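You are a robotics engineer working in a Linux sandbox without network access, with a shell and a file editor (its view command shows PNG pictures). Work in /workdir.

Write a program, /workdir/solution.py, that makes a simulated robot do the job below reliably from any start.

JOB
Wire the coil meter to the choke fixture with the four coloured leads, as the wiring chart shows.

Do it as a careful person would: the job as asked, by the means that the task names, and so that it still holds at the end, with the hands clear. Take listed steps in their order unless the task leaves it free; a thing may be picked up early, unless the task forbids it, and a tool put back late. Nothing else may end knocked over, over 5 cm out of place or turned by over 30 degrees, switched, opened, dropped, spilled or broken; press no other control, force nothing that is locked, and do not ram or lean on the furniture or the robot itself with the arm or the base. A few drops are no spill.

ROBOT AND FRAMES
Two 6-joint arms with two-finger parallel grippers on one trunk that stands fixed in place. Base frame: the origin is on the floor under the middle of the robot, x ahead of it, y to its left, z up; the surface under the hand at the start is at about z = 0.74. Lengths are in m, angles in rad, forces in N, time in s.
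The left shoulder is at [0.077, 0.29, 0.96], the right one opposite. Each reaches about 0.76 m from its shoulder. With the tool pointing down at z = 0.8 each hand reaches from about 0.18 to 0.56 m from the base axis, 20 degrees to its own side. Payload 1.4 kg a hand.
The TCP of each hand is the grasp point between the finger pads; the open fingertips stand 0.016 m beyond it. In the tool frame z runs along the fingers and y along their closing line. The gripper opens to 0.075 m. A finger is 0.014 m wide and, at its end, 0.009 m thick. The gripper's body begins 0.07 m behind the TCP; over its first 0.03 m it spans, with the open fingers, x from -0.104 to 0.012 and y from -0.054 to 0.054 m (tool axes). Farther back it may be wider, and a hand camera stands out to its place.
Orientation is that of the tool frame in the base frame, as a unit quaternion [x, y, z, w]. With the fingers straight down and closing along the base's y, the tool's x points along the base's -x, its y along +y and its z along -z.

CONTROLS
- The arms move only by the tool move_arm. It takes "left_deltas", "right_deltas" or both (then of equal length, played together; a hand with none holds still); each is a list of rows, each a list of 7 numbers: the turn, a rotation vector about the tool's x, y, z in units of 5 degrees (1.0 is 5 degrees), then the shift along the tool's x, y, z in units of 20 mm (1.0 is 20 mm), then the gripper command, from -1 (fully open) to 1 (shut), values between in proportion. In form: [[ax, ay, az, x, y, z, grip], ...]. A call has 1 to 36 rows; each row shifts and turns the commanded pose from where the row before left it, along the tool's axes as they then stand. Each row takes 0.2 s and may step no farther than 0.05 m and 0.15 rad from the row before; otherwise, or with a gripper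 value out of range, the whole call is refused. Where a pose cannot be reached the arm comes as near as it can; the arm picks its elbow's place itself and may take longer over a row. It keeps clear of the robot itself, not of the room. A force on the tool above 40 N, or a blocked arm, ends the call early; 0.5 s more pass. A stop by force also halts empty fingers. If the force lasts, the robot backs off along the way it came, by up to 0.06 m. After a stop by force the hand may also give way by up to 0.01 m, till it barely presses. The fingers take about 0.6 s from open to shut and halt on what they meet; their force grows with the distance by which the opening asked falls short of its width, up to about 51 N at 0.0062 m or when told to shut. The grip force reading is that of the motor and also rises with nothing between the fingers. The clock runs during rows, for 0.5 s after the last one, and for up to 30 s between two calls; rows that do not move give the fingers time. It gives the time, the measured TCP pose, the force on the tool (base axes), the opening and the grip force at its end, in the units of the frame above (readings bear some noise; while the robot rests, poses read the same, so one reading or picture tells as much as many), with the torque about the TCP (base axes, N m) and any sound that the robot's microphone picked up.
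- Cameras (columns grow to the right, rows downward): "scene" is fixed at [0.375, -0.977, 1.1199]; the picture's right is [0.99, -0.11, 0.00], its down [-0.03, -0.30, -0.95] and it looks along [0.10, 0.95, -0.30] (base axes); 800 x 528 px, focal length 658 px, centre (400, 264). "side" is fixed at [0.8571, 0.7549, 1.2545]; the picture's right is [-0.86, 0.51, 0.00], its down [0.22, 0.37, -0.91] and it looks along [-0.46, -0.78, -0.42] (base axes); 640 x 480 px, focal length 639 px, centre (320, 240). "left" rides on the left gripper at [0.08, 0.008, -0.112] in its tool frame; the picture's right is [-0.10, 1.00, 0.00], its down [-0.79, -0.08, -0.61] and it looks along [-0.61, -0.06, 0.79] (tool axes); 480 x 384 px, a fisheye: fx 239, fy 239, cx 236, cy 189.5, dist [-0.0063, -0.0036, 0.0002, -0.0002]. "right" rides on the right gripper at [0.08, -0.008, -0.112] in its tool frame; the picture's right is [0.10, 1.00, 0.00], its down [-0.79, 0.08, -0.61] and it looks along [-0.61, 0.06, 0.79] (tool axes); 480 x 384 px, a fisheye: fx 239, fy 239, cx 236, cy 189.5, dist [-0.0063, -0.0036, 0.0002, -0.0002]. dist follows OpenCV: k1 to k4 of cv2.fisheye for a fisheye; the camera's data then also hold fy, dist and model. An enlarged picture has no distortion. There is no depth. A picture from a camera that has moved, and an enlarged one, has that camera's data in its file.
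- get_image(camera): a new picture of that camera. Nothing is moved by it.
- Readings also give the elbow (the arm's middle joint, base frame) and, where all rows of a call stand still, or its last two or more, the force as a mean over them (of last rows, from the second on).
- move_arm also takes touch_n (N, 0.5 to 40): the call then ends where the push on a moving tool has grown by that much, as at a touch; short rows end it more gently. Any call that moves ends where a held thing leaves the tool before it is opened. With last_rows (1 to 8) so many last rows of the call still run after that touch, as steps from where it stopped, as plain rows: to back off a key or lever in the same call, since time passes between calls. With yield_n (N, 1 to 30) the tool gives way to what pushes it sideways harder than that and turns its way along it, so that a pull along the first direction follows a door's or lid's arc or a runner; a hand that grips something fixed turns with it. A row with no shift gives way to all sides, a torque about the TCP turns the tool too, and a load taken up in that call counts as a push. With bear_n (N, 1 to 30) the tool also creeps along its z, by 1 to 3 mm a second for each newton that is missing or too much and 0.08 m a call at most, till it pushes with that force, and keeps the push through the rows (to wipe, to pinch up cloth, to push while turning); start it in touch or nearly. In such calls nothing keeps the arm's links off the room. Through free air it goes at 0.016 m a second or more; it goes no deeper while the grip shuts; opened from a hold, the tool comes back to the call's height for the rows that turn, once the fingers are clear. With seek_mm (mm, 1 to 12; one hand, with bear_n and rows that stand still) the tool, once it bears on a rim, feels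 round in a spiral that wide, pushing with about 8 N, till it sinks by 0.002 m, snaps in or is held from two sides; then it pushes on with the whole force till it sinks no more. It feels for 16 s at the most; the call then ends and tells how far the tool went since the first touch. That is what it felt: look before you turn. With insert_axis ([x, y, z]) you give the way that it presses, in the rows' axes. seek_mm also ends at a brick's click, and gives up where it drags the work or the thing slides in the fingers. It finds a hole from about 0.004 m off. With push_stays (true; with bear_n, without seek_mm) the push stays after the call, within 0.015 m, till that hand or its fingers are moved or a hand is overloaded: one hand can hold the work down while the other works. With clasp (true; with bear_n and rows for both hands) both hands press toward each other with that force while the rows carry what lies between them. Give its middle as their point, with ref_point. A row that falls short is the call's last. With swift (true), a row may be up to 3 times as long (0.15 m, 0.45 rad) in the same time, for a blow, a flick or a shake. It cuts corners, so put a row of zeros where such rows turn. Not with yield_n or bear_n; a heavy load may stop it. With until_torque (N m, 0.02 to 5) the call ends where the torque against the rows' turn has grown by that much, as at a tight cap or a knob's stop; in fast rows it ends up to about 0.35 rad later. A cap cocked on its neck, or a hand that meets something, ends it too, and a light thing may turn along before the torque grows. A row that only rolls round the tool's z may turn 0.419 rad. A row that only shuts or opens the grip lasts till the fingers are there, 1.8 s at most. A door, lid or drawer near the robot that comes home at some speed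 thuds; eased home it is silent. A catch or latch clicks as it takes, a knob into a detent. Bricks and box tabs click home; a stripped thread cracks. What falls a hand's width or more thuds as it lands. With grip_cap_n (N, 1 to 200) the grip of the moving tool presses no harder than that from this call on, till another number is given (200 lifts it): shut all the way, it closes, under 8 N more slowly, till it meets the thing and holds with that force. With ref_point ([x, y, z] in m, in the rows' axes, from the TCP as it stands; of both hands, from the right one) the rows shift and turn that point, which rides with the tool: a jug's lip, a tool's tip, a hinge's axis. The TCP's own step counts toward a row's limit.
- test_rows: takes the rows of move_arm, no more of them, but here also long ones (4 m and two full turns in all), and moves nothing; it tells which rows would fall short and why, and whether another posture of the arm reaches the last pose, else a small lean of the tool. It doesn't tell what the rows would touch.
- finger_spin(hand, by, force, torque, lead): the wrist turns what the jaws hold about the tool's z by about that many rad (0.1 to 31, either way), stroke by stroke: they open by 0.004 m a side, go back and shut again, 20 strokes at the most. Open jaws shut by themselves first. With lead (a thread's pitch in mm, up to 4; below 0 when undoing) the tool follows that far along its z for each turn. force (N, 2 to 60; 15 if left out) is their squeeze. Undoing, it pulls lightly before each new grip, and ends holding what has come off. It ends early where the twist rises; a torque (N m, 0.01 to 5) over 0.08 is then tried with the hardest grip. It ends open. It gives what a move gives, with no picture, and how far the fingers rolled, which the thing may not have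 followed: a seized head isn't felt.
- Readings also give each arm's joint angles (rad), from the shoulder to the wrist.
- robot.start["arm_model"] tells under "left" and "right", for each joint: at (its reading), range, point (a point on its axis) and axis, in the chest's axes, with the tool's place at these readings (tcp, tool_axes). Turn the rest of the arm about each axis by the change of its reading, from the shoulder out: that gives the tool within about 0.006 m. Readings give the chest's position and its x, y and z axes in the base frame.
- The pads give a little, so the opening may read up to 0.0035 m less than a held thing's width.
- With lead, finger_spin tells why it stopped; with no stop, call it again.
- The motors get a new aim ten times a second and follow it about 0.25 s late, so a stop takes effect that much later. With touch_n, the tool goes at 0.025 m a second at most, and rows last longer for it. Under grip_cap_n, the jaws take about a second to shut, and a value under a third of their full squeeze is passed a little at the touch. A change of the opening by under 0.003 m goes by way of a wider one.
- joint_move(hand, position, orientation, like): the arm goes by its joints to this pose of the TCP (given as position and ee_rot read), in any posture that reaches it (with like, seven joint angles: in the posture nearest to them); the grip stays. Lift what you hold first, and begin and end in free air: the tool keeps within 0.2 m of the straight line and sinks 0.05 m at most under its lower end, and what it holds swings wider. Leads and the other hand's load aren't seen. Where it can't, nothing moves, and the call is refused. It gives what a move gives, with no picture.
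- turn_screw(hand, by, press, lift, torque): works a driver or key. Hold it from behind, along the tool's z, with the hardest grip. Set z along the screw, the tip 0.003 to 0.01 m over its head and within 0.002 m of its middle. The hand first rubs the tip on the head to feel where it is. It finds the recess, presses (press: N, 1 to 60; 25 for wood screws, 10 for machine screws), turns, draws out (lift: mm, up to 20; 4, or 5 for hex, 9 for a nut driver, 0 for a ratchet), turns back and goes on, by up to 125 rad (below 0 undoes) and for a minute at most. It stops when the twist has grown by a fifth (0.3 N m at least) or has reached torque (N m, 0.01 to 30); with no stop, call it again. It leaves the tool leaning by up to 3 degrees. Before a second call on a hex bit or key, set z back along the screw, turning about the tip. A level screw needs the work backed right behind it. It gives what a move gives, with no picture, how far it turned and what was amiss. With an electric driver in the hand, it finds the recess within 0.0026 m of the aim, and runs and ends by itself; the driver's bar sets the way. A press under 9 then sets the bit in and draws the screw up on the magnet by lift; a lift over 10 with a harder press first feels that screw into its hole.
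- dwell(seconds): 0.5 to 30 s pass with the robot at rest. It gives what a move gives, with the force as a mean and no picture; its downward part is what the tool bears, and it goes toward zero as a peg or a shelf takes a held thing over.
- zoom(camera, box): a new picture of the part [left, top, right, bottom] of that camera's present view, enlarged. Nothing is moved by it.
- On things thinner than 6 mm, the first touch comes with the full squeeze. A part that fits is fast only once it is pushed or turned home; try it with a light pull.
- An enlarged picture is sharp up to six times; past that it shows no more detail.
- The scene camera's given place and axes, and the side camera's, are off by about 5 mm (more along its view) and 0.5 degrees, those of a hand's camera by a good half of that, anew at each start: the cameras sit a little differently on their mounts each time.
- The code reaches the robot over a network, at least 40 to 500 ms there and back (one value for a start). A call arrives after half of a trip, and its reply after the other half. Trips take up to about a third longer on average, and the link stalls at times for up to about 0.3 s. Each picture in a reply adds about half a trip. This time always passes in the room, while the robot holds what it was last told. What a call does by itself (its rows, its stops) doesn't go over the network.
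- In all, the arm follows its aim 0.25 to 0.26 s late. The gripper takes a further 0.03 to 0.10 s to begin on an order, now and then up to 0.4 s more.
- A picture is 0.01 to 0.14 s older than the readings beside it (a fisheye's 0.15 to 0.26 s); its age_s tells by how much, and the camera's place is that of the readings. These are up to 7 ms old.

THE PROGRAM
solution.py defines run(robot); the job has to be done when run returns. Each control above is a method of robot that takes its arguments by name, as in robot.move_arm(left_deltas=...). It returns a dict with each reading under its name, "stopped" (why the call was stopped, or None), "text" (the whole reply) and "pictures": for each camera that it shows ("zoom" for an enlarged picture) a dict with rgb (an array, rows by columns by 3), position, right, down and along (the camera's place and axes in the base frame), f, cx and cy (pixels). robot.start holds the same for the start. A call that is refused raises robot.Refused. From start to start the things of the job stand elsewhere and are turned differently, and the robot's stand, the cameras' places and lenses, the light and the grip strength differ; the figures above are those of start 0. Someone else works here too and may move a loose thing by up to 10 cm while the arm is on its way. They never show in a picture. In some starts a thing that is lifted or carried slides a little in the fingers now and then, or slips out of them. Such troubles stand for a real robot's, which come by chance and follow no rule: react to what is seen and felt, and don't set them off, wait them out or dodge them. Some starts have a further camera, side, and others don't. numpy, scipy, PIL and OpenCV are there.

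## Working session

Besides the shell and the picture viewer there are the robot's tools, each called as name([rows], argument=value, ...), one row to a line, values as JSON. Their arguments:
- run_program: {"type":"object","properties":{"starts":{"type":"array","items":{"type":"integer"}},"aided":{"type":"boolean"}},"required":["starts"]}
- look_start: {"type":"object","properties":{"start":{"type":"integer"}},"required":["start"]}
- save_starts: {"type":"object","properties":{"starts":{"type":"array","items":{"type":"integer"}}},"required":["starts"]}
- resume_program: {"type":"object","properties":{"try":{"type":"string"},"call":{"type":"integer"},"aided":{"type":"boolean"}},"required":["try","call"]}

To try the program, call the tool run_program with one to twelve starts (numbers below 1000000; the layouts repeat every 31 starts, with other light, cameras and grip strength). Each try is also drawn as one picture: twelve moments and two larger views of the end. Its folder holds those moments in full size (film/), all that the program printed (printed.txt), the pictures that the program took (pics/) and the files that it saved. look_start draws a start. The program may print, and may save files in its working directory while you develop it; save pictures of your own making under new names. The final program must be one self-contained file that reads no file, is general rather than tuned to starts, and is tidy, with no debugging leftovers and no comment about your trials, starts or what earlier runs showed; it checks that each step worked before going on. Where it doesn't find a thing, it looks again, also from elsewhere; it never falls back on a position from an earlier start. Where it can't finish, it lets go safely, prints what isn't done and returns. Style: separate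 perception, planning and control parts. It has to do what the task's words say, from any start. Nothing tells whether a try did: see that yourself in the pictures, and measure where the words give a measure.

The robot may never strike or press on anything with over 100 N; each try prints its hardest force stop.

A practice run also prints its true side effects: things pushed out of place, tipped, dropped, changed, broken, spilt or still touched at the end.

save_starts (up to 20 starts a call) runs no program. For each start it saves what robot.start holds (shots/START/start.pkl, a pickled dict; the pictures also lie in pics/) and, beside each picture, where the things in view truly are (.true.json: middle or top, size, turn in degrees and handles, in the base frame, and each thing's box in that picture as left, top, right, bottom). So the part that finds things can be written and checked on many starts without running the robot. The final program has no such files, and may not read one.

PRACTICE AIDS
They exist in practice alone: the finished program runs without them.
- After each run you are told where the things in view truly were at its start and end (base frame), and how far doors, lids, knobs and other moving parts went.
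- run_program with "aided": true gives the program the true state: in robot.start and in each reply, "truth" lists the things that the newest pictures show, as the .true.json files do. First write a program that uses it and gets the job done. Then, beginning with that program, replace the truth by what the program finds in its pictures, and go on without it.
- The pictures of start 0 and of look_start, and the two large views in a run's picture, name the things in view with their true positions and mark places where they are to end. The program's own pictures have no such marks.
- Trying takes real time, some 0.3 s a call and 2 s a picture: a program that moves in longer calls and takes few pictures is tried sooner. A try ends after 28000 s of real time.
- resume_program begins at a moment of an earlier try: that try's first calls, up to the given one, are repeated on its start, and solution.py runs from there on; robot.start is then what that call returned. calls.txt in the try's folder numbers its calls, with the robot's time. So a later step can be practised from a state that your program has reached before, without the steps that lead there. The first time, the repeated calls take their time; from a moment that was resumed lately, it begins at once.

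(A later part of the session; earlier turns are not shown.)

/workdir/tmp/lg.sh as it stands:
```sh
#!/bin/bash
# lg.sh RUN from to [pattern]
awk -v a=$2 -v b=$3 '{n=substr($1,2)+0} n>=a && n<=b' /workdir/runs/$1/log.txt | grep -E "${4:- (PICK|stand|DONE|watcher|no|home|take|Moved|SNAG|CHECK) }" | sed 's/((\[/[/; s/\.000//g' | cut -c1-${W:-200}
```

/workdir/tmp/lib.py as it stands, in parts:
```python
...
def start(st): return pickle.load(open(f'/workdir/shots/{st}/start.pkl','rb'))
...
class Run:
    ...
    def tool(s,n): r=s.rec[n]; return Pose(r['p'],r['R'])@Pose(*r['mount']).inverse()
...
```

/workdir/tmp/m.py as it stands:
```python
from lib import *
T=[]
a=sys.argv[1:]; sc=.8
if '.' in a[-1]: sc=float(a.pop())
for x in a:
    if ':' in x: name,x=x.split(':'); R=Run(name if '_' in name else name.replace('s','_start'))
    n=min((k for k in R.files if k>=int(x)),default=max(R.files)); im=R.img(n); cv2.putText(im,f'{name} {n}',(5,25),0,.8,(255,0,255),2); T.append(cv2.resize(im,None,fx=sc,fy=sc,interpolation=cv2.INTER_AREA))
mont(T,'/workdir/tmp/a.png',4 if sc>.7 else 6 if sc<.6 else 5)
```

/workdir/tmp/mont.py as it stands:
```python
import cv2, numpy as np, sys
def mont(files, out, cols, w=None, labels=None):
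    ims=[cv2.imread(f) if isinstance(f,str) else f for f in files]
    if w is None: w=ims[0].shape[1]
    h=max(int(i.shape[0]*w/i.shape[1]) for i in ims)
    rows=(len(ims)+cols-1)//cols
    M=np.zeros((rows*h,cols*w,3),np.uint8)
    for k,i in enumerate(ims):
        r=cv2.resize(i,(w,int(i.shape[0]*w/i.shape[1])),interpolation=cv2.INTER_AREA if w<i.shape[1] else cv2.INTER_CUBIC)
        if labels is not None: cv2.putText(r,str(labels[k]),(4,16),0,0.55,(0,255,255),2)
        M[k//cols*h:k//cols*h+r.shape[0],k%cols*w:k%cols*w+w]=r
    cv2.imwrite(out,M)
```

View /workdir/tmp/a.png

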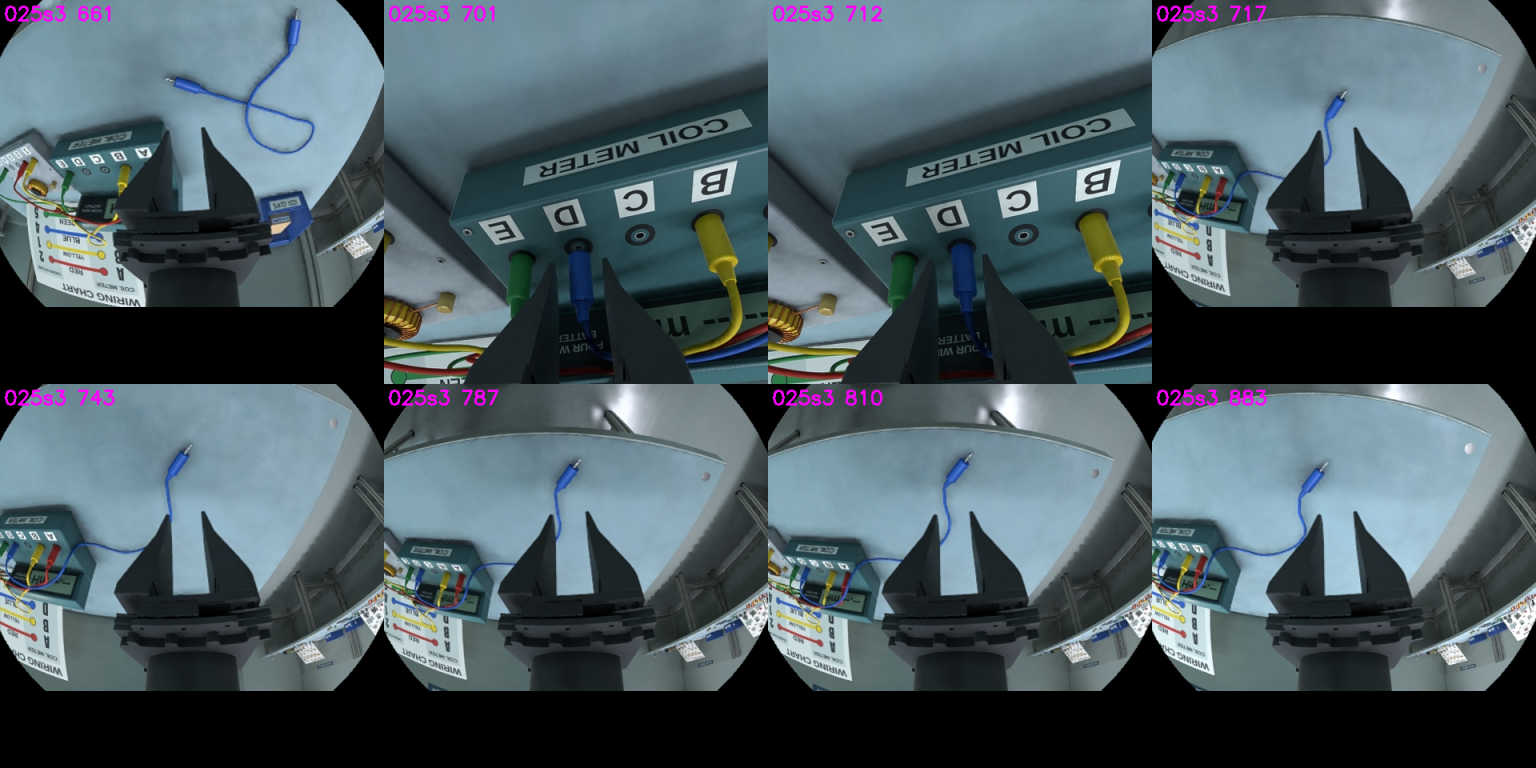

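View /workdir/runs/025_start3/film.png

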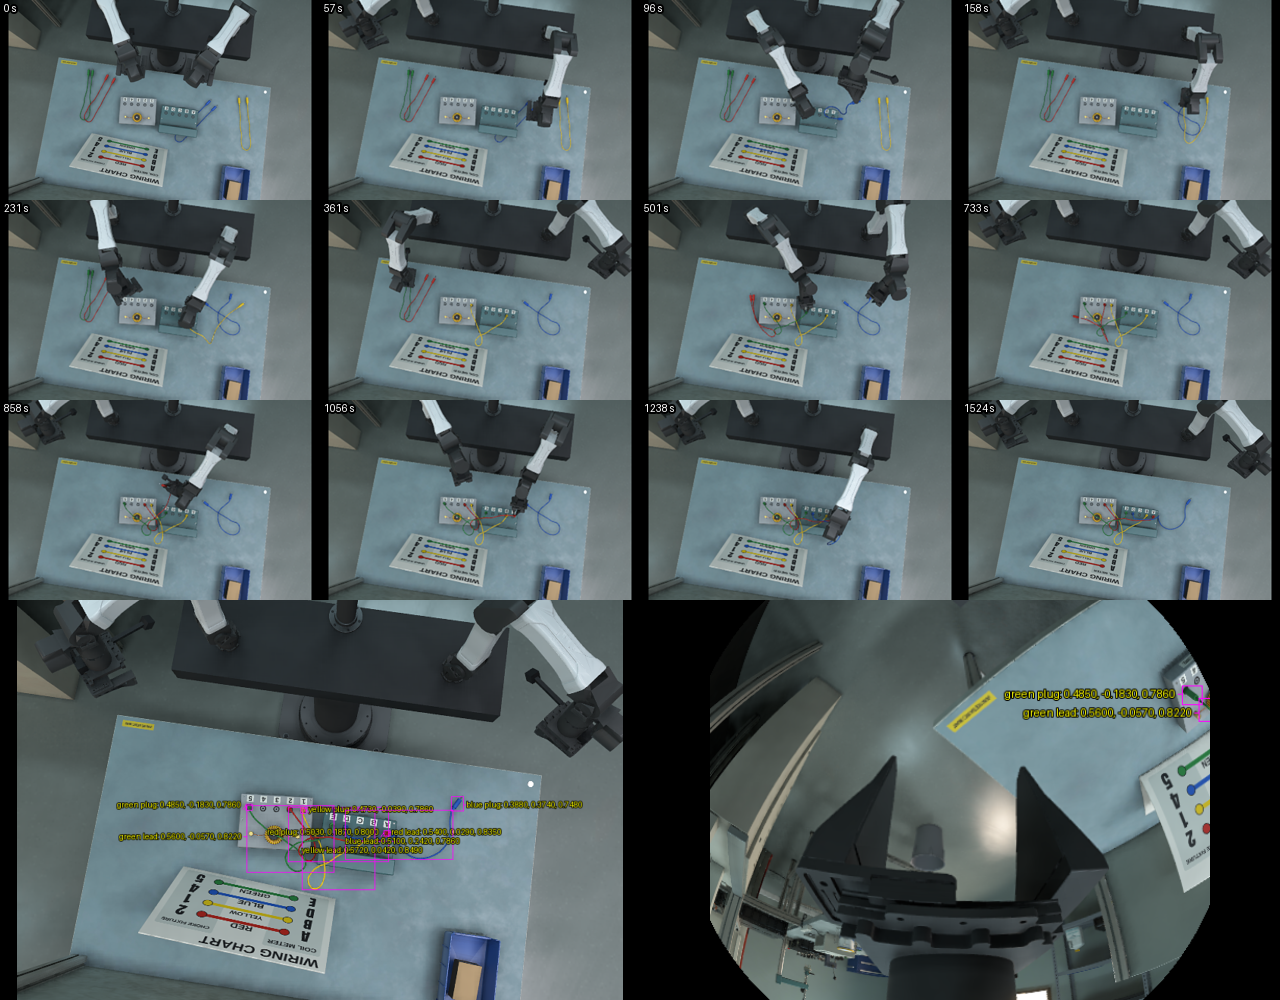

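```bash
cd /workdir; for s in 0 2 6 3 14 24; do echo == $s; grep -E "out of reach|stopped|blocked" runs/025_start$s/log.txt | sed 's/strain.*w 0/ w 0/; s/hand out of reach, approached as far as the arm can//' | cut -c1-220; done; python - <<'E'
import re,numpy as np
for s in (0,2,6,3,14,24):
    for side in('left','right'):
        L=[l for l in open(f'/workdir/runs/025_start{s}/log.txt') if f' play {side} ' in l]
        v=[(int(l.split()[0][1:]),float(l.split('strain ')[1].split()[0])) for l in L if int(l.split()[4])>8]
        print(s,side,' '.join(f'{n}:{x:.0f}' for n,x in v if x>9))
E
```

```text
== 0
== 2
#307 530s play left 40 [0.267 -0.130 0.802]  w 0.030 (left : row 3 (row 3: the arm would meet the robot's body; short by 0.003 m and 0.0 rad))
#308 532s play left 8 [0.267 -0.128 0.813]  w 0.030 (left : row 6 (row 6: the arm would meet the robot's body; short by 0.007 m and 0.0 rad))
#310 533s play left 5 [0.266 -0.128 0.813]  w 0.030 (left : row 1 (row 1: the arm would meet the robot's body; short by 0.007 m and 0.017 rad))
== 6
== 3
#872 1477s play left 5 [0.480 0.059 0.903]  w 0.010 (left : row 2 (row 2: joint 4 at its end (1 is at the shoulder); short by 0.025 m and 0.035 rad))
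== 14
#30 59s play right 4 [0.300 -0.266 0.788]  w 0.030 (right : row 2 (row 2: the arm would meet the robot's body; short by 0.011 m and 0.0 rad))
== 24
0 left 
0 right 
2 left 306:85 312:11 318:89 319:12
2 right 
6 left 320:18 427:12 469:12 511:13
6 right 
3 left 469:10 690:9 715:24 719:10 742:14 782:21 785:21 789:20 808:19 850:30 853:33 857:23 881:16 885:20 901:40
3 right 43:48 756:51 823:48
14 left 10:10 47:48
14 right 91:11 95:45 195:10 199:46 456:11 546:11 558:9 578:10
24 left 40:44
24 right 88:64
```

```bash
cd /workdir; cat src/p05_chain.py src/p45_estimate.py
```

```text
# ======================================================================
# Geometry: the arm's joints
# ======================================================================

class Chain:
    """Kinematics of one arm: a swivel, three parallel hinges and two crossing wrist axes."""

    SQUARE = np.array([0, 0, np.pi / 2, 0, np.pi / 2, 0])

    def __init__(self, model, chest):
        used = [i for i, (low, high) in enumerate(model["range"]) if high > low]
        self.limits = np.array(model["range"], float)[used]
        self.zero = np.array(model["at"], float)[used]
        self.points = chest.apply(np.array(model["point"], float)[used])
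        self.axes = unit(np.array(model["axis"], float)[used]) @ chest.R.T
        self.tool = chest @ Pose(model["tcp"], nearest_rotation(np.array(model["tool_axes"]).T))
        self.tool, self.points, self.axes = self.links(self.SQUARE)
        self.zero = self.SQUARE
        self.points[:, 1] = self.points[0, 1]
        self.axes = np.round(self.axes)
        self.crossing = np.array([self.points[4, 0], self.points[0, 1], self.points[5, 2]])

    def links(self, q):
        """The tool's pose, and a point on each joint's axis with that axis."""
        moved, points, axes = Pose(np.zeros(3)), [], []
        for point, axis, angle in zip(self.points, self.axes, q - self.zero):
            points.append(moved.apply(point))
            axes.append(moved.R @ axis)
            moved = moved.turned(rotation(axes[-1] * angle), points[-1])
        return moved @ self.tool, np.array(points), np.array(axes)

    def pose(self, q):
        return self.links(q)[0]

    def jacobian(self, q, point):
        """How a point on the tool shifts, and how the tool turns, with each joint."""
        _, points, axes = self.links(q)
        return np.vstack([np.cross(axes, point - points).T, axes.T])

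    def angles(self, pose):
        """Joint angles for a pose, elbow up; out of reach the elbow comes out straight."""
        def planar(v):
            return complex(v[2], v[0])

        swivel, shoulder, elbow, wrist = self.points[:4]
        turn = pose.R @ self.tool.R.T
        crossing = pose.p + turn @ (self.crossing - self.tool.p)
        q1 = heading(crossing - swivel) * self.axes[0, 2]
        undo = rotation(-q1 * self.axes[0])
        hinge, sideways, roll = self.axes[3:]
        pointing, across = undo @ turn @ roll, (undo @ turn).T @ hinge
        q5 = np.arcsin(np.clip(pointing @ np.cross(sideways, roll), -1, 1))
        q6 = np.arctan2(np.cross(across, hinge) @ roll, across @ hinge)
        pitch = np.angle(planar(pointing) / planar(roll))
        reach = (planar(undo @ (crossing - swivel) + swivel - shoulder)
                 - np.exp(1j * pitch) * planar(self.crossing - wrist))
        upper, fore = planar(elbow - shoulder), planar(wrist - elbow)
        cosine = (abs(reach) ** 2 - abs(upper) ** 2 - abs(fore) ** 2) / (2 * abs(upper * fore))
        q3 = np.arccos(np.clip(cosine, -1, 1)) - np.angle(fore / upper)
        q2 = np.angle(reach / (upper + np.exp(1j * q3) * fore))
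        return self.zero + [q1, q2, q3, wrap(pitch - q2 - q3), q5, q6]


# ======================================================================
# Perception: where the hands and the boxes truly are
# ======================================================================

class Estimate:
    """A Kalman filter for the offset in each joint's reading and for the place of each box.

    The boxes stand level and at known heights, so every sighting of one also tells how the
    hand that saw it is truly placed.
    """

    SLOTS = {"left": np.arange(0, 6), "right": np.arange(6, 12),
             METER: np.arange(12, 15), FIXTURE: np.arange(15, 18)}

    def __init__(self):
        self.state, self.doubt, self.found = np.zeros(18), np.eye(18), set()

    def add_arm(self, side, chain, reading):
        shift = chain.jacobian(reading, chain.pose(reading).p)[:3]
        self.doubt[np.ix_(*[self.SLOTS[side]] * 2)] = np.linalg.inv(
            np.eye(6) / 0.05 ** 2 + shift.T @ shift / 0.008 ** 2)

    def loosen(self):
        """Trust earlier sightings less, as of a box that has stood tilted on a lead."""
        self.doubt += 0.01 ** 2 * np.eye(18)

    def offsets(self, side):
        return self.state[self.SLOTS[side]]

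    def box(self, kind):
        x, y, yaw = self.state[self.SLOTS[kind]]
        return Pose([x, y, kind.top], rotation(yaw * UP))

    def observe(self, side, chain, reading, kind, sighting):
        """Take in a sighting, given in the tool frame; False if it cannot be true."""
        arm, box = self.SLOTS[side], self.SLOTS[kind]
        for moved in (False, True)[kind not in self.found:]:
            prior, doubt = self.state.copy(), self.doubt.copy()
            doubt[arm, arm] += 0.001 ** 2
            doubt[box, box] += np.array([0.0004, 0.0004, 0.003]) ** 2
            if moved:
                seen = chain.pose(reading + prior[arm]) @ sighting.pose
                prior[box] = *seen.p[:2], heading(seen.R[:, 0])
                doubt[box], doubt[:, box] = 0, 0
                doubt[box, box] = 1
            state = prior
            for _ in range(3):
                seen = chain.pose(reading + state[arm]) @ sighting.pose
                x, y, yaw = state[box]
                miss = np.r_[[x, y, kind.top] - seen.p, rotation_vector(rotation(yaw * UP) @ seen.R.T)]
                slopes = np.zeros((6, 18))
                slopes[:, arm] = chain.jacobian(reading + state[arm], seen.p)
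                slopes[[0, 1, 5], box] = -1
                axes = np.kron(np.eye(2), seen.R)
                noise = (9 * axes @ sighting.doubt @ axes.T + np.diag([0.0007] * 3 + [0.004] * 3) ** 2
                         + 0.002 ** 2 * slopes[:, arm] @ slopes[:, arm].T)
                surprise = miss + slopes @ (state - prior)
                weight = np.linalg.inv(slopes @ doubt @ slopes.T + noise)
                gain = doubt @ slopes.T @ weight
                state = prior + gain @ surprise
            note("observe", side, kind.name, moved, sighting.met, miss * 1e3, surprise @ weight @ surprise, state[arm] * 57.3, state[box])  # DEV
            if surprise @ weight @ surprise < 35:
                self.state, self.doubt = state, doubt - gain @ slopes @ doubt
                self.found.add(kind)
                return True
        return False
```

```bash
cd /workdir; W=250 tmp/lg.sh 025_start3 690 724 " (play|home|DONE|stand) " | sed 's/(\[0.38.*//'; W=250 tmp/lg.sh 025_start3 648 692 " (play left) " ; cat runs/025_start*/log.txt | grep " play " | sed 's/.* w [0-9.]* *//' | sed 's/[0-9.]\+/N/g' | sort | uniq -c
```

```text
#690 1160s play left 13 [0.495 0.081 0.821] strain 9.2 F (-3.3 1.800 0.400) w 0.026 
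#691 1160s home blue meter 6.6 [9.1 -2.2 -4.3] [0.505 0.079 0.805] -68.0 6) 
#692 1162s play left 3 [0.500 0.080 0.817] strain 6.0 F (-7.5 3.3 0.600) w 0.026 
#693 1162s home blue meter 7.0 [5.8 -1.7 1.2] [0.506 0.079 0.805] -68.0 7) 
#694 1164s play left 2 [0.504 0.081 0.816] strain 4.4 F (-2.7 -0.500 0) w 0.026 
#695 1164s home blue meter 7.2 [3.0 -0.4 4.1] [0.506 0.079 0.805] -68.0 8) 
#696 1167s play left 2 [0.503 0.081 0.818] strain 3.3 F (-3.5 -0.300 -1.600) w 0.026 
#697 1167s home blue meter 7.3 [2.5 0.1 1.6] [0.506 0.079 0.805] -69.0 8) 
#698 1169s play left 1 [0.504 0.081 0.818] strain 1.110 F (-2.6 0 -0.400) w 0.011 
#699 1175s play left 27 [0.504 0.081 0.818] strain 6.8 F (-2.1 0.600 2.4) w 0.011 
#700 1176s play left 1 [0.505 0.081 0.818] strain 7.0 F (-2.2 0.400 1.200) w 0.026 
#701 1176s home blue meter 7.2 [0.5 0.2 1.5] [0.506 0.079 0.805] -67.0 8) 
#702 1178s play left 1 [0.505 0.081 0.818] strain 6.6 F (-3.2 0.900 1.800) w 0.011 
#703 1185s play left 32 [0.505 0.081 0.817] strain 6.4 F (-5.6 1.300 2.1) w 0.011 
#704 1186s play left 1 [0.506 0.081 0.817] strain 6.4 F (-2.6 0.200 1) w 0.026 
#705 1186s home blue meter 5.8 [0.8 0.5 3.1] [0.506 0.079 0.805] -69.0 7) 
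#706 1188s play left 1 [0.506 0.081 0.817] strain 6.4 F (-3.2 0.300 0.500) w 0.011 
#707 1196s play left 38 [0.506 0.081 0.813] strain 1.939 F (-0.300 -2.1 2.8) w 0.011 (heard: snap)
#708 1198s play left 38 [0.506 0.081 0.813] strain 1.688 F (-5.1 0.800 0.200) w 0.011 
#709 1198s play left 1 [0.504 0.079 0.813] strain 2.8 F (-4.4 -0.500 0.600) w 0.026 
#710 1198s home blue meter 1.881 [3.3 -1.2 6.6] [0.505 0.079 0.801] -68.0 7) 
#711 1200s play left 3 [0.503 0.079 0.818] strain 3.8 F (-3.6 0.700 -1.500) w 0.026 
#712 1200s home blue meter 1.833 [3.5 -1.4 1.3] [0.505 0.079 0.801] -68.0 6) 
#713 1203s play left 5 [0.490 0.085 0.842] strain 23.9 F (1.800 -0.900 0.200) w 0.027 
#713 1203s DONE blue meter 1.833 [0.505 0.079 0.801] -68.0 6) 
#714 1207s play right 17 [0.228 -0.498 0.990] strain 1.753 F (-0.800 0.200 -0.500) w 0.026 
#715 1211s play left 16 [0.381 0.395 0.850] strain 23.8 F (0.100 -0.200 0.800) w 0.027 
#716 1213s play left 4 [0.361 0.380 0.843] strain 2.1 F (-0.500 -1.100 -0.400) w 0.027 
#719 1217s play left 11 [0.398 0.367 0.790] strain 10.1 F (-1.600 0.300 1.200) w 0.030 
#721 1219s play left 4 [0.396 0.373 0.771] strain 3.4 F (-0.400 0.600 0.700) w 0.030 
#723 1221s play left 5 [0.398 0.375 0.761] strain 7.8 F (-1.500 -1.300 4.0) w 0.030 
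#648 1084s play left 1 [0.503 0.188 0.818] strain 1.215 F (-3.5 -0.700 0.300) w 0.011 
#649 1090s play left 26 [0.503 0.188 0.816] strain 5.0 F (-3.8 0.600 2.9) w 0.011 
#650 1091s play left 1 [0.503 0.188 0.815] strain 4.1 F (-1.500 1.300 0.700) w 0.026 
#652 1093s play left 3 [0.504 0.188 0.818] strain 1.732 F (2.3 -0.100 -0.700) w 0.026 
#654 1095s play left 1 [0.504 0.188 0.818] strain 0.465 F (-1.400 0.400 -0.300) w 0.011 
#655 1102s play left 30 [0.503 0.189 0.814] strain 1.307 F (-2.2 0.300 1.200) w 0.011 (heard: snap)
#656 1103s play left 1 [0.502 0.189 0.813] strain 2.4 F (-2.8 1.400 1.100) w 0.026 
#658 1106s play left 5 [0.477 0.189 0.832] strain 11.0 F (4.0 -1.500 -1) w 0.026 
#660 1112s play left 8 [0.422 0.252 0.845] strain 2.3 F (0.300 -1.400 0.500) w 0.026 
#664 1118s play left 14 [0.428 0.260 0.796] strain 0.654 F (-0.100 -0.800 0.500) w 0.030 
#666 1120s play left 4 [0.426 0.261 0.772] strain 0.431 F (-0.400 -0.200 0.500) w 0.030 
#668 1122s play left 5 [0.425 0.261 0.760] strain 6.0 F (-4.1 -1.100 3.6) w 0.030 
#670 1124s play left 2 [0.424 0.260 0.762] strain 1.179 F (-1 -0.500 0) w 0.011 
#671 1126s play left 5 [0.432 0.261 0.814] strain 4.1 F (-1.400 -0.300 -0.400) w 0.011 
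#672 1127s play left 5 [0.445 0.263 0.886] strain 3.5 F (-0.700 -0.100 -0.600) w 0.011 
#673 1130s play left 9 [0.465 0.212 0.884] strain 3.3 F (2.1 -0.500 0.400) w 0.011 
#674 1132s play left 8 [0.488 0.148 0.890] strain 4.5 F (1.400 0.200 -0.300) w 0.011 
#675 1134s play left 6 [0.497 0.093 0.915] strain 5.2 F (0.700 -1.300 -0.100) w 0.011 
#676 1136s play left 7 [0.496 0.083 0.858] strain 3.3 F (0.300 0.700 1.500) w 0.011 
#680 1144s play left 7 [0.494 0.080 0.835] strain 0.651 F (0.700 0 0.900) w 0.011 
#683 1148s play left 6 [0.494 0.080 0.824] strain 1.588 F (0.100 0.600 -0.200) w 0.011 
#686 1154s play left 20 [0.494 0.081 0.814] strain 1.032 F (-1.200 1.500 1.400) w 0.011 
#689 1157s play left 1 [0.494 0.081 0.814] strain 0.947 F (-0.100 0.200 0.300) w 0.026 
#690 1160s play left 13 [0.495 0.081 0.821] strain 9.2 F (-3.3 1.800 0.400) w 0.026 
#692 1162s play left 3 [0.500 0.080 0.817] strain 6.0 F (-7.5 3.3 0.600) w 0.026 
   2547 
     39 (heard: snap)
      1 (heard: thud)
      1 (left hand out of reach, approached as far as the arm can: row N (row N: joint N at its end (N is at the shoulder); short by N m and N rad))
      3 (left hand out of reach, approached as far as the arm can: row N (row N: the arm would meet the robot's body; short by N m and N rad))
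      1 (right hand out of reach, approached as far as the arm can: row N (row N: the arm would meet the robot's body; short by N m and N rad))
      1 (the left forearm leant on something, up to N N)
```

```bash
cd /workdir; grep -B3 -A2 -E "leant" runs/025_start*/log.txt | cut -c1-260; grep -l leant runs/0*/log.txt;  grep -h -E "thud" runs/025_start*/log.txt | cut -c1-200; W=200 tmp/lg.sh 025_start2 300 325 " (PICK|take|play|go_to_see) "; W=200 tmp/lg.sh 025_start2 400 600 " (PICK|DONE|CHECK|home|no|go_to_see) "
```

```text
runs/025_start0/log.txt-#397 720s play left 9 [0.277 0.192 0.776] strain 2.2 F (-0.800 0.600 0.800) w 0.016 
runs/025_start0/log.txt-#398 720s sight blue 0.855 47 [-1.6 5.8 -0.7 -18.5 1.7 0.0] [1.6 -0.1 0.1 0.5 -0.3 -0.0]
runs/025_start0/log.txt-#398 720s take False 2.1 0.008 14.7 34.4 [0.269 0.198 0.751] 28.1 (([0.453 0.029 0.801] -110.0 1) ([0.273 0.198 0.746] -106.0 90))
runs/025_start0/log.txt:#399 724s play left 12 [0.276 0.191 0.781] strain 4.0 F (0.600 -0.200 0.100) w 0.016 (the left forearm leant on something, up to 10 N)
runs/025_start0/log.txt-#400 726s play left 4 [0.274 0.192 0.808] strain 3.6 F (1.600 -1.100 -1.100) w 0.016 
runs/025_start0/log.txt-#400 726s go_to_see left [0.269 0.198 0.751] [0.266 0.199 0.849]
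runs/025_start0/log.txt
#48 88s play right 6 [0.433 -0.105 1.125] strain 31.2 F (0.600 0.300 -5.3) w 0.011 (heard: thud)
#300 503s play left 5 [0.327 -0.093 0.818] strain 2.9 F (0.100 -0.600 -1.400) w 0.026 
#300 503s go_to_see right [0.273 -0.140 0.746] [0.270 -0.141 0.845]
#301 508s play left 24 [0.230 0.499 0.990] strain 3.0 F (0.300 0.300 0.400) w 0.026 
#302 511s play right 12 [0.269 -0.142 0.845] strain 1.256 F (0.100 -0.400 1.300) w 0.026 
#304 511s PICK red left [0.265 -0.129 0.745] (0 True 0) False ([0.245 0.063 0.746] -105.0) [0.262 -0.137 0.747] -95.0 90) ([0.258 -0.181 0.747] -95.0 90))
#305 520s play right 15 [0.226 -0.498 0.988] strain 2.5 F (0.900 0 -0.600) w 0.026 
#306 528s play left 40 [0.269 -0.129 0.878] strain 85.0 F (1.600 -4.1 -0.300) w 0.030 
#307 530s play left 40 [0.267 -0.130 0.802] strain 8.4 F (0.500 -0.500 0.700) w 0.030 (left hand out of reach, approached as far as the arm can: row 3 (row 3: the arm would meet the robot's body; shor
#308 532s play left 8 [0.267 -0.128 0.813] strain 18.9 F (-0.800 2.6 0.100) w 0.030 (left hand out of reach, approached as far as the arm can: row 6 (row 6: the arm would meet the robot's body; short 
#309 532s take False 1.658 6.8 58.8 5.2 [0.268 -0.135 0.745] 0.552 [0.262 -0.137 0.747] -95.0 90) ([0.258 -0.181 0.747] -95.0 90))
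#310 533s play left 5 [0.266 -0.128 0.813] strain 44.0 F (-0.100 1.100 1.200) w 0.030 (left hand out of reach, approached as far as the arm can: row 1 (row 1: the arm would meet the robot's body; shor
#311 535s play left 5 [0.265 -0.127 0.839] strain 4.7 F (-0.100 -0.200 0.200) w 0.030 
#311 535s go_to_see right [0.268 -0.135 0.745] [0.265 -0.136 0.843]
#312 543s play left 39 [0.235 0.491 0.990] strain 11.0 F (1.500 1.500 1.500) w 0.030 
#313 544s play left 39 [0.221 0.496 0.990] strain 7.1 F (1.100 0.900 0.700) w 0.030 
#314 548s play right 15 [0.267 -0.135 0.845] strain 3.0 F (-0.300 -0.300 0.400) w 0.026 
#316 548s PICK red left [0.265 -0.130 0.745] (0.209 True 0) False ([0.245 0.063 0.746] -105.0) [0.262 -0.137 0.747] -95.0 90) ([0.258 -0.181 0.747] -95.0 90))
#317 555s play right 15 [0.227 -0.498 0.990] strain 1.744 F (0.500 -1.200 1) w 0.026 
#318 563s play left 40 [0.277 -0.134 0.884] strain 89.2 F (1.500 -3.3 0.400) w 0.030 
#319 565s play left 40 [0.274 -0.130 0.807] strain 12.5 F (-0.400 -0.900 1.200) w 0.030 
#320 565s take False 4.0 5.1 51.1 1.892 [0.267 -0.135 0.745] 4.1 [0.262 -0.137 0.747] -95.0 90) ([0.258 -0.181 0.747] -95.0 90))
#321 567s play left 5 [0.270 -0.134 0.770] strain 2.3 F (-1.700 3.9 0.600) w 0.030 
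#322 567s take False 0.444 0.675 13.9 0.327 [0.267 -0.134 0.746] 4.1 [0.262 -0.137 0.747] -95.0 90) ([0.258 -0.181 0.747] -95.0 90))
#323 569s play left 5 [0.269 -0.135 0.758] strain 3.5 F (1 0.100 3.0) w 0.030 
#324 569s take True 1.762 0.093 0.012 0.224 [0.268 -0.135 0.747] 4.0 [0.262 -0.137 0.747] -95.0 90) ([0.258 -0.181 0.747] -95.0 90))
#325 571s play left 2 [0.270 -0.135 0.758] strain 2.0 F (-0.700 0.500 0.500) w 0.011 
#400 698s go_to_see right [0.320 -0.206 0.743] [0.317 -0.207 0.841]
#403 700s PICK red right [0.328 -0.208 0.746] (0 False 0) True ([0.335 -0.207 0.746] 165.0) [0.361 -0.034 0.786] -117.0 0) ([0.320 -0.217 0.750] -69.0 70))
#445 764s no sighting meter 31
#460 794s go_to_see right [0.405 0.172 0.788] [0.343 0.141 0.927]
#462 798s go_to_see right [0.346 -0.207 0.740] [0.327 -0.213 0.837]
#465 802s PICK red right [0.341 -0.200 0.746] (-0.559 False 0) False None [0.361 -0.034 0.786] -117.0 0) ([0.336 -0.203 0.747] -98.0 89))
#494 848s home red meter 4.0 [2.1 1.3 -6.4] [0.361 -0.034 0.786] -117.0 0) ([0.403 0.238 0.805] -42.0 2))
#496 850s home red meter 5.5 [2.9 5.6 -3.0] [0.361 -0.034 0.786] -117.0 0) ([0.404 0.237 0.805] -45.0 1))
#498 851s home red meter 5.8 [1.1 2.4 -0.6] [0.361 -0.034 0.786] -117.0 0) ([0.404 0.237 0.805] -46.0 3))
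#500 853s home red meter 6.0 [2.6 0.1 1.5] [0.361 -0.034 0.786] -117.0 0) ([0.404 0.237 0.805] -46.0 3))
#506 868s DONE red meter -0.036 [0.361 -0.034 0.786] -116.0 0) ([0.404 0.237 0.800] -47.0 2))
#506 868s go_to_see left [0.406 0.171 0.800] [0.284 0.193 0.922]
#509 878s CHECK red meter 0.266 [0.361 -0.034 0.786] -116.0 0) ([0.404 0.237 0.800] -47.0 2))
#509 878s CHECK yellow meter -0.149 [0.361 0.002 0.786] 175.0 0) ([0.403 0.200 0.800] -99.0 1))
#509 878s CHECK blue meter 0.040 [0.360 -0.106 0.786] 171.0 0) ([0.403 0.129 0.800] -110.0 0))
#509 878s CHECK green meter -0.482 [0.359 -0.142 0.786] -67.0 0) ([0.403 0.093 0.800] 72.0 0))
#509 878s go_to_see right [0.363 -0.065 0.786] [0.261 -0.100 0.923]
#512 886s CHECK red fixture -0.658 [0.361 -0.034 0.786] -116.0 0) ([0.404 0.237 0.800] -47.0 2))
#512 886s CHECK yellow fixture 1.802 [0.361 0.002 0.786] 175.0 0) ([0.403 0.200 0.800] -99.0 1))
#512 886s CHECK blue fixture -0.365 [0.360 -0.106 0.786] 171.0 0) ([0.403 0.129 0.800] -110.0 0))
#512 886s CHECK green fixture -0.415 [0.359 -0.142 0.786] -67.0 0) ([0.403 0.093 0.800] 72.0 0))
#515 895s home yellow fixture 4.0 [21.5 4.6 -28.7] [0.361 0.002 0.786] 175.0 0) ([0.403 0.200 0.800] -99.0 1))
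#518 902s DONE yellow fixture -0.744 [0.361 0.002 0.786] 175.0 1) ([0.403 0.201 0.800] -99.0 1))
#518 902s go_to_see left [0.405 0.171 0.800] [0.283 0.193 0.922]
#520 904s CHECK red meter 0.317 [0.361 -0.034 0.786] -116.0 0) ([0.404 0.237 0.800] -47.0 1))
#520 904s CHECK yellow meter -0.140 [0.361 0.002 0.786] 175.0 1) ([0.403 0.201 0.800] -99.0 1))
#520 904s CHECK blue meter -0.116 [0.360 -0.106 0.786] 171.0 0) ([0.403 0.129 0.800] -110.0 0))
#520 904s CHECK green meter -0.369 [0.359 -0.142 0.786] -67.0 0) ([0.403 0.093 0.800] 72.0 0))
#520 904s go_to_see right [0.363 -0.064 0.786] [0.261 -0.099 0.923]
#523 913s CHECK red fixture -0.698 [0.361 -0.034 0.786] -116.0 0) ([0.404 0.237 0.800] -47.0 1))
#523 913s CHECK yellow fixture 2.2 [0.361 0.002 0.786] 175.0 1) ([0.403 0.201 0.800] -99.0 1))
#523 913s CHECK blue fixture -0.437 [0.360 -0.106 0.786] 171.0 0) ([0.403 0.129 0.800] -110.0 0))
#523 913s CHECK green fixture -0.413 [0.359 -0.142 0.786] -67.0 0) ([0.403 0.093 0.800] 72.0 0))
#526 922s home yellow fixture 4.0 [22.8 4.7 -27.8] [0.361 0.002 0.786] 175.0 1) ([0.403 0.201 0.800] -99.0 1))
#529 929s DONE yellow fixture -0.698 [0.361 0.002 0.786] 175.0 1) ([0.403 0.201 0.800] -99.0 1))
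#529 929s go_to_see left [0.405 0.172 0.800] [0.283 0.194 0.922]
#531 932s CHECK red meter 0.288 [0.361 -0.034 0.786] -116.0 0) ([0.403 0.237 0.800] -47.0 1))
#531 932s CHECK yellow meter -0.240 [0.361 0.002 0.786] 175.0 1) ([0.403 0.201 0.800] -99.0 1))
#531 932s CHECK blue meter -0.059 [0.360 -0.106 0.786] 171.0 0) ([0.403 0.129 0.800] -110.0 0))
#531 932s CHECK green meter -0.416 [0.359 -0.142 0.786] -67.0 0) ([0.403 0.093 0.800] 72.0 0))
#531 932s go_to_see right [0.364 -0.064 0.786] [0.261 -0.099 0.923]
#534 941s CHECK red fixture -0.721 [0.361 -0.034 0.786] -116.0 0) ([0.403 0.237 0.800] -47.0 1))
#534 941s CHECK yellow fixture 2.4 [0.361 0.002 0.786] 175.0 1) ([0.403 0.201 0.800] -99.0 1))
#534 941s CHECK blue fixture -0.428 [0.360 -0.106 0.786] 171.0 0) ([0.403 0.129 0.800] -110.0 0))
#534 941s CHECK green fixture -0.426 [0.359 -0.142 0.786] -67.0 0) ([0.403 0.093 0.800] 72.0 0))
#537 951s home yellow fixture 4.0 [23.1 5.1 -27.6] [0.361 0.002 0.786] 175.0 1) ([0.403 0.201 0.800] -99.0 1))
#540 958s DONE yellow fixture -0.577 [0.361 0.002 0.786] 175.0 1) ([0.403 0.201 0.800] -99.0 1))
#540 958s go_to_see left [0.405 0.172 0.800] [0.283 0.194 0.922]
#542 961s CHECK red meter 0.184 [0.361 -0.034 0.786] -116.0 0) ([0.403 0.237 0.800] -47.0 1))
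#542 961s CHECK yellow meter -0.163 [0.361 0.002 0.786] 175.0 1) ([0.403 0.201 0.800] -99.0 1))
#542 961s CHECK blue meter -0.113 [0.360 -0.106 0.786] 171.0 0) ([0.403 0.129 0.800] -110.0 0))
#542 961s CHECK green meter -0.490 [0.359 -0.142 0.786] -67.0 0) ([0.403 0.093 0.800] 72.0 0))
#542 961s go_to_see right [0.364 -0.063 0.786] [0.262 -0.099 0.923]
#545 969s CHECK red fixture -0.727 [0.361 -0.034 0.786] -116.0 0) ([0.403 0.237 0.800] -47.0 1))
#545 969s CHECK yellow fixture 2.0 [0.361 0.002 0.786] 175.0 1) ([0.403 0.201 0.800] -99.0 1))
#545 969s CHECK blue fixture -0.472 [0.360 -0.106 0.786] 171.0 0) ([0.403 0.129 0.800] -110.0 0))
#545 969s CHECK green fixture -0.439 [0.359 -0.142 0.786] -67.0 0) ([0.403 0.093 0.800] 72.0 0))
```

```bash
cd /workdir; W=210 tmp/lg.sh 025_start0 378 412 " (PICK|take|play) " | sed 's/\[0.453 0.029 0.801\] -110.0 1)//'; cd tmp; python m.py 025s0:380 398 402 403; python - <<'E'
from lib import *
R=Run('025_start0'); s=start(0)
print(np.array(s['arm_model']['left']['range']))
for n in (398,402): print(R.rec[n]['reading'], R.tool(n).R[:,2], R.tool(n).R[:,0])
E
```

```text
#378 694s play left 2 [0.282 0.195 0.755] strain 2.4 F (0.600 0.600 3.4) w 0.015 
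#379 697s play left 13 [0.289 0.198 0.761] strain 6.0 F (-0.400 0.500 3.4) w 0.016 
#380 697s take True 3.8 0.979 4.9 10.3 [0.279 0.193 0.746] 1.586  ([0.282 0.191 0.749] 128.0 100))
#381 700s play left 6 [0.286 0.196 0.762] strain 2.4 F (-0.700 1.600 1.400) w 0.016 
#382 702s play left 4 [0.285 0.196 0.761] strain 6.6 F (-0.500 0.900 5.3) w 0.016 
#383 702s take True 3.7 0.795 0.114 3.0 [0.274 0.193 0.750] 8.2  ([0.278 0.192 0.749] 137.0 99))
#384 704s play left 4 [0.276 0.194 0.763] strain 6.2 F (0.200 -0.400 -0.300) w 0.016 
#385 705s play left 4 [0.284 0.195 0.761] strain 3.3 F (-3.2 -0.900 3.2) w 0.016 
#386 705s take True 4.0 0.577 0.005 3.3 [0.273 0.192 0.750] 8.1  ([0.275 0.190 0.749] 139.0 99))
#387 708s play left 4 [0.285 0.194 0.763] strain 5.0 F (0.300 0.200 -0.400) w 0.016 
#388 709s play left 4 [0.284 0.194 0.761] strain 3.9 F (1 0.500 3.1) w 0.016 
#389 709s take True 3.3 1.125 0.025 1.003 [0.273 0.193 0.750] 12.1  ([0.276 0.192 0.749] -128.0 99))
#390 711s play left 2 [0.280 0.195 0.764] strain 0.292 F (1.300 0 -0.800) w 0.016 
#391 712s play left 3 [0.280 0.195 0.762] strain 2.8 F (1.800 -0.200 2.3) w 0.016 
#392 712s take True 3.4 1.144 0.025 0.256 [0.269 0.194 0.751] 12.1  ([0.272 0.192 0.749] -143.0 99))
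#393 714s play left 2 [0.275 0.196 0.765] strain 2.1 F (1.300 0.300 -0.900) w 0.016 
#394 716s play left 3 [0.278 0.196 0.762] strain 2.7 F (-2.7 0.300 1.400) w 0.016 
#395 717s play left 2 [0.278 0.195 0.762] strain 6.1 F (-0.800 0.100 3.6) w 0.016 
#396 717s take True 2.2 3.5 0.009 24.3 [0.267 0.193 0.751] 12.0  ([0.270 0.192 0.749] -152.0 100))
#397 720s play left 9 [0.277 0.192 0.776] strain 2.2 F (-0.800 0.600 0.800) w 0.016 
#398 720s take False 2.1 0.008 14.7 34.4 [0.269 0.198 0.751] 28.1  ([0.273 0.198 0.746] -106.0 90))
#399 724s play left 12 [0.276 0.191 0.781] strain 4.0 F (0.600 -0.200 0.100) w 0.016 (the left forearm leant on something, up to 10 N)
#400 726s play left 4 [0.274 0.192 0.808] strain 3.6 F (1.600 -1.100 -1.100) w 0.016 
#401 729s play left 11 [0.267 0.199 0.850] strain 1.497 F (0.400 -0.700 0.300) w 0.016 
#403 729s PICK blue left [0.275 0.200 0.746] (-0.209 False 0) True ([0.281 0.197 0.746] -150.0)  ([0.274 0.200 0.747] -107.0 90))
#404 733s play left 7 [0.278 0.199 0.797] strain 0.746 F (-1.100 0.300 -0.200) w 0.030 
#405 733s take False 3.3 0.048 40.8 0.688 [0.272 0.201 0.746] 0.944  ([0.274 0.200 0.747] -107.0 90))
#406 735s play left 4 [0.275 0.200 0.772] strain 0.757 F (-0.300 0.500 0.300) w 0.030 
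#407 735s take False 1.005 0.580 16.1 0.394 [0.271 0.201 0.746] 1.709  ([0.274 0.200 0.747] -107.0 90))
#408 738s play left 5 [0.275 0.200 0.756] strain 2.2 F (1.200 -0.100 2.6) w 0.030 
#409 738s take True 0.157 1.047 0.307 0.224 [0.271 0.200 0.745] 2.2  ([0.274 0.200 0.747] -107.0 90))
#410 740s play left 2 [0.274 0.201 0.757] strain 1.891 F (-1.300 -0.200 0.400) w 0.011 
#411 742s play left 6 [0.294 0.207 0.790] strain 1.515 F (-1.200 0.400 -1) w 0.011 
#412 744s play left 7 [0.347 0.233 0.798] strain 0.939 F (-0.900 0 0.700) w 0.011 
[[-2.583  3.019]
 [-1.536  2.059]
 [ 0.     0.   ]
 [ 0.035  3.054]
 [-1.536  1.536]
 [ 0.035  3.107]
 [-2.059  2.059]]
[0.354 0.854 1.717 1.106 1.448 0.206] [-0.512  0.09  -0.854] [-0.841  0.146  0.52 ]
[ 0.431 -0.011  2.356  0.627  1.59   0.249] [ 0.167 -0.032 -0.985] [-0.959  0.226 -0.17 ]
```

View /workdir/tmp/a.png

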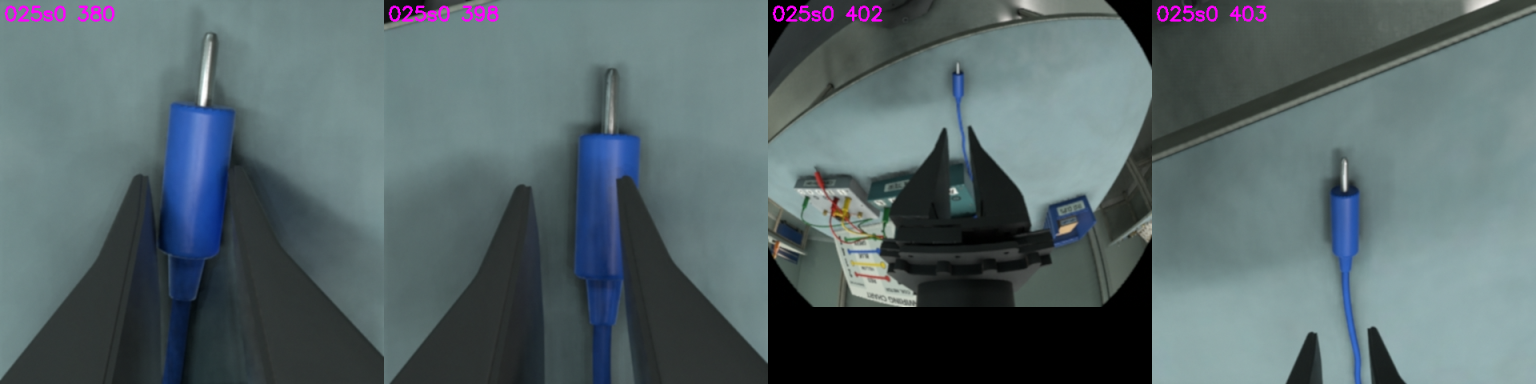

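```bash
cd /workdir; W=210 tmp/lg.sh 025_start14 540 545 " (sight red|noticed red|go_to_see) "; W=210 tmp/lg.sh 025_start24 320 323 " (sight blue|noticed blue|go_to_see) ";  W=210 tmp/lg.sh 025_start3 311 313 " (sight red|noticed red|go_to_see) "; cd tmp; python m.py 025s14:541 542 025s24:322 323 025s3:312 313 315 319
```

```text
#541 1019s sight red 1 70 [-0.9 0.2 1.2 19.5 -0.6 0.0] [0.987 -0.231 -0.635 0.148 0.645 0]
#541 1019s noticed red [0.503 -0.381 0.747] 19.6))
#542 1019s sight red 1 70 [0.3 -0.3 1.0 19.1 -2.2 0.0] [0.1 -0.0 -0.1 0.4 1.8 0.0]
#542 1019s go_to_see right [0.503 -0.381 0.747] [0.499 -0.381 0.846]
#544 1022s sight red 1 72 [-0.8 0.6 1.7 19.6 -0.6 0.0] [1.072 -0.200 -0.583 0.103 0.560 -0]
#544 1022s noticed red [0.503 -0.381 0.747] 19.7))
#545 1022s sight red 1 72 [1.0 0.0 1.0 18.9 -3.8 0.0] [-0.2 0.0 0.1 0.6 3.1 -0.0]
#545 1022s go_to_see left [0.526 0.243 0.747] [0.506 0.244 0.844]
#322 608s sight blue 1 74 [0.9 0.8 4.1 -137.1 -0.2 0.0] [-1.5 -0.6 -0.5 -0.1 0.2 -0.0]
#322 608s noticed blue [0.442 0.281 0.746] -137.1))
#323 608s sight blue 1 74 [-0.8 0.6 3.9 -140.0 7.4 0.0] [-0.6 -0.3 -0.3 2.6 -6.1 -0.0]
#323 608s go_to_see left [0.442 0.282 0.746] [0.438 0.282 0.844]
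#312 533s sight red 0.912 62 [-2.7 -7.7 -0.2 -162.2 1.0 0.0] [2.5 0.7 1.9 0.2 -1.0 0.0]
#312 533s sight red 0.485 33 [-0.8 -1.8 0.7 29.3 -0.0 0.0] [0.317 -0.062 -0.390 -0.084 0.019 0]
#312 533s noticed red [0.468 -0.269 0.746] -162.0))
#313 533s sight red 0.956 65 [-4.3 -8.1 -0.2 -162.9 1.1 0.0] [3.0 0.7 2.5 0.2 -0.8 0.0]
#313 533s sight red 0.312 20 [-0.8 2.0 -0.3 -156.9 6.0 0.0] [0.1 -0.0 0.2 1.8 -5.4 -0.0]
#313 533s sight red 0.468 29 [-9.9 -1.5 -8.4 -164.2 22.3 0.0] [1.2 0.3 -4.2 -1.5 4.0 -0.0]
```

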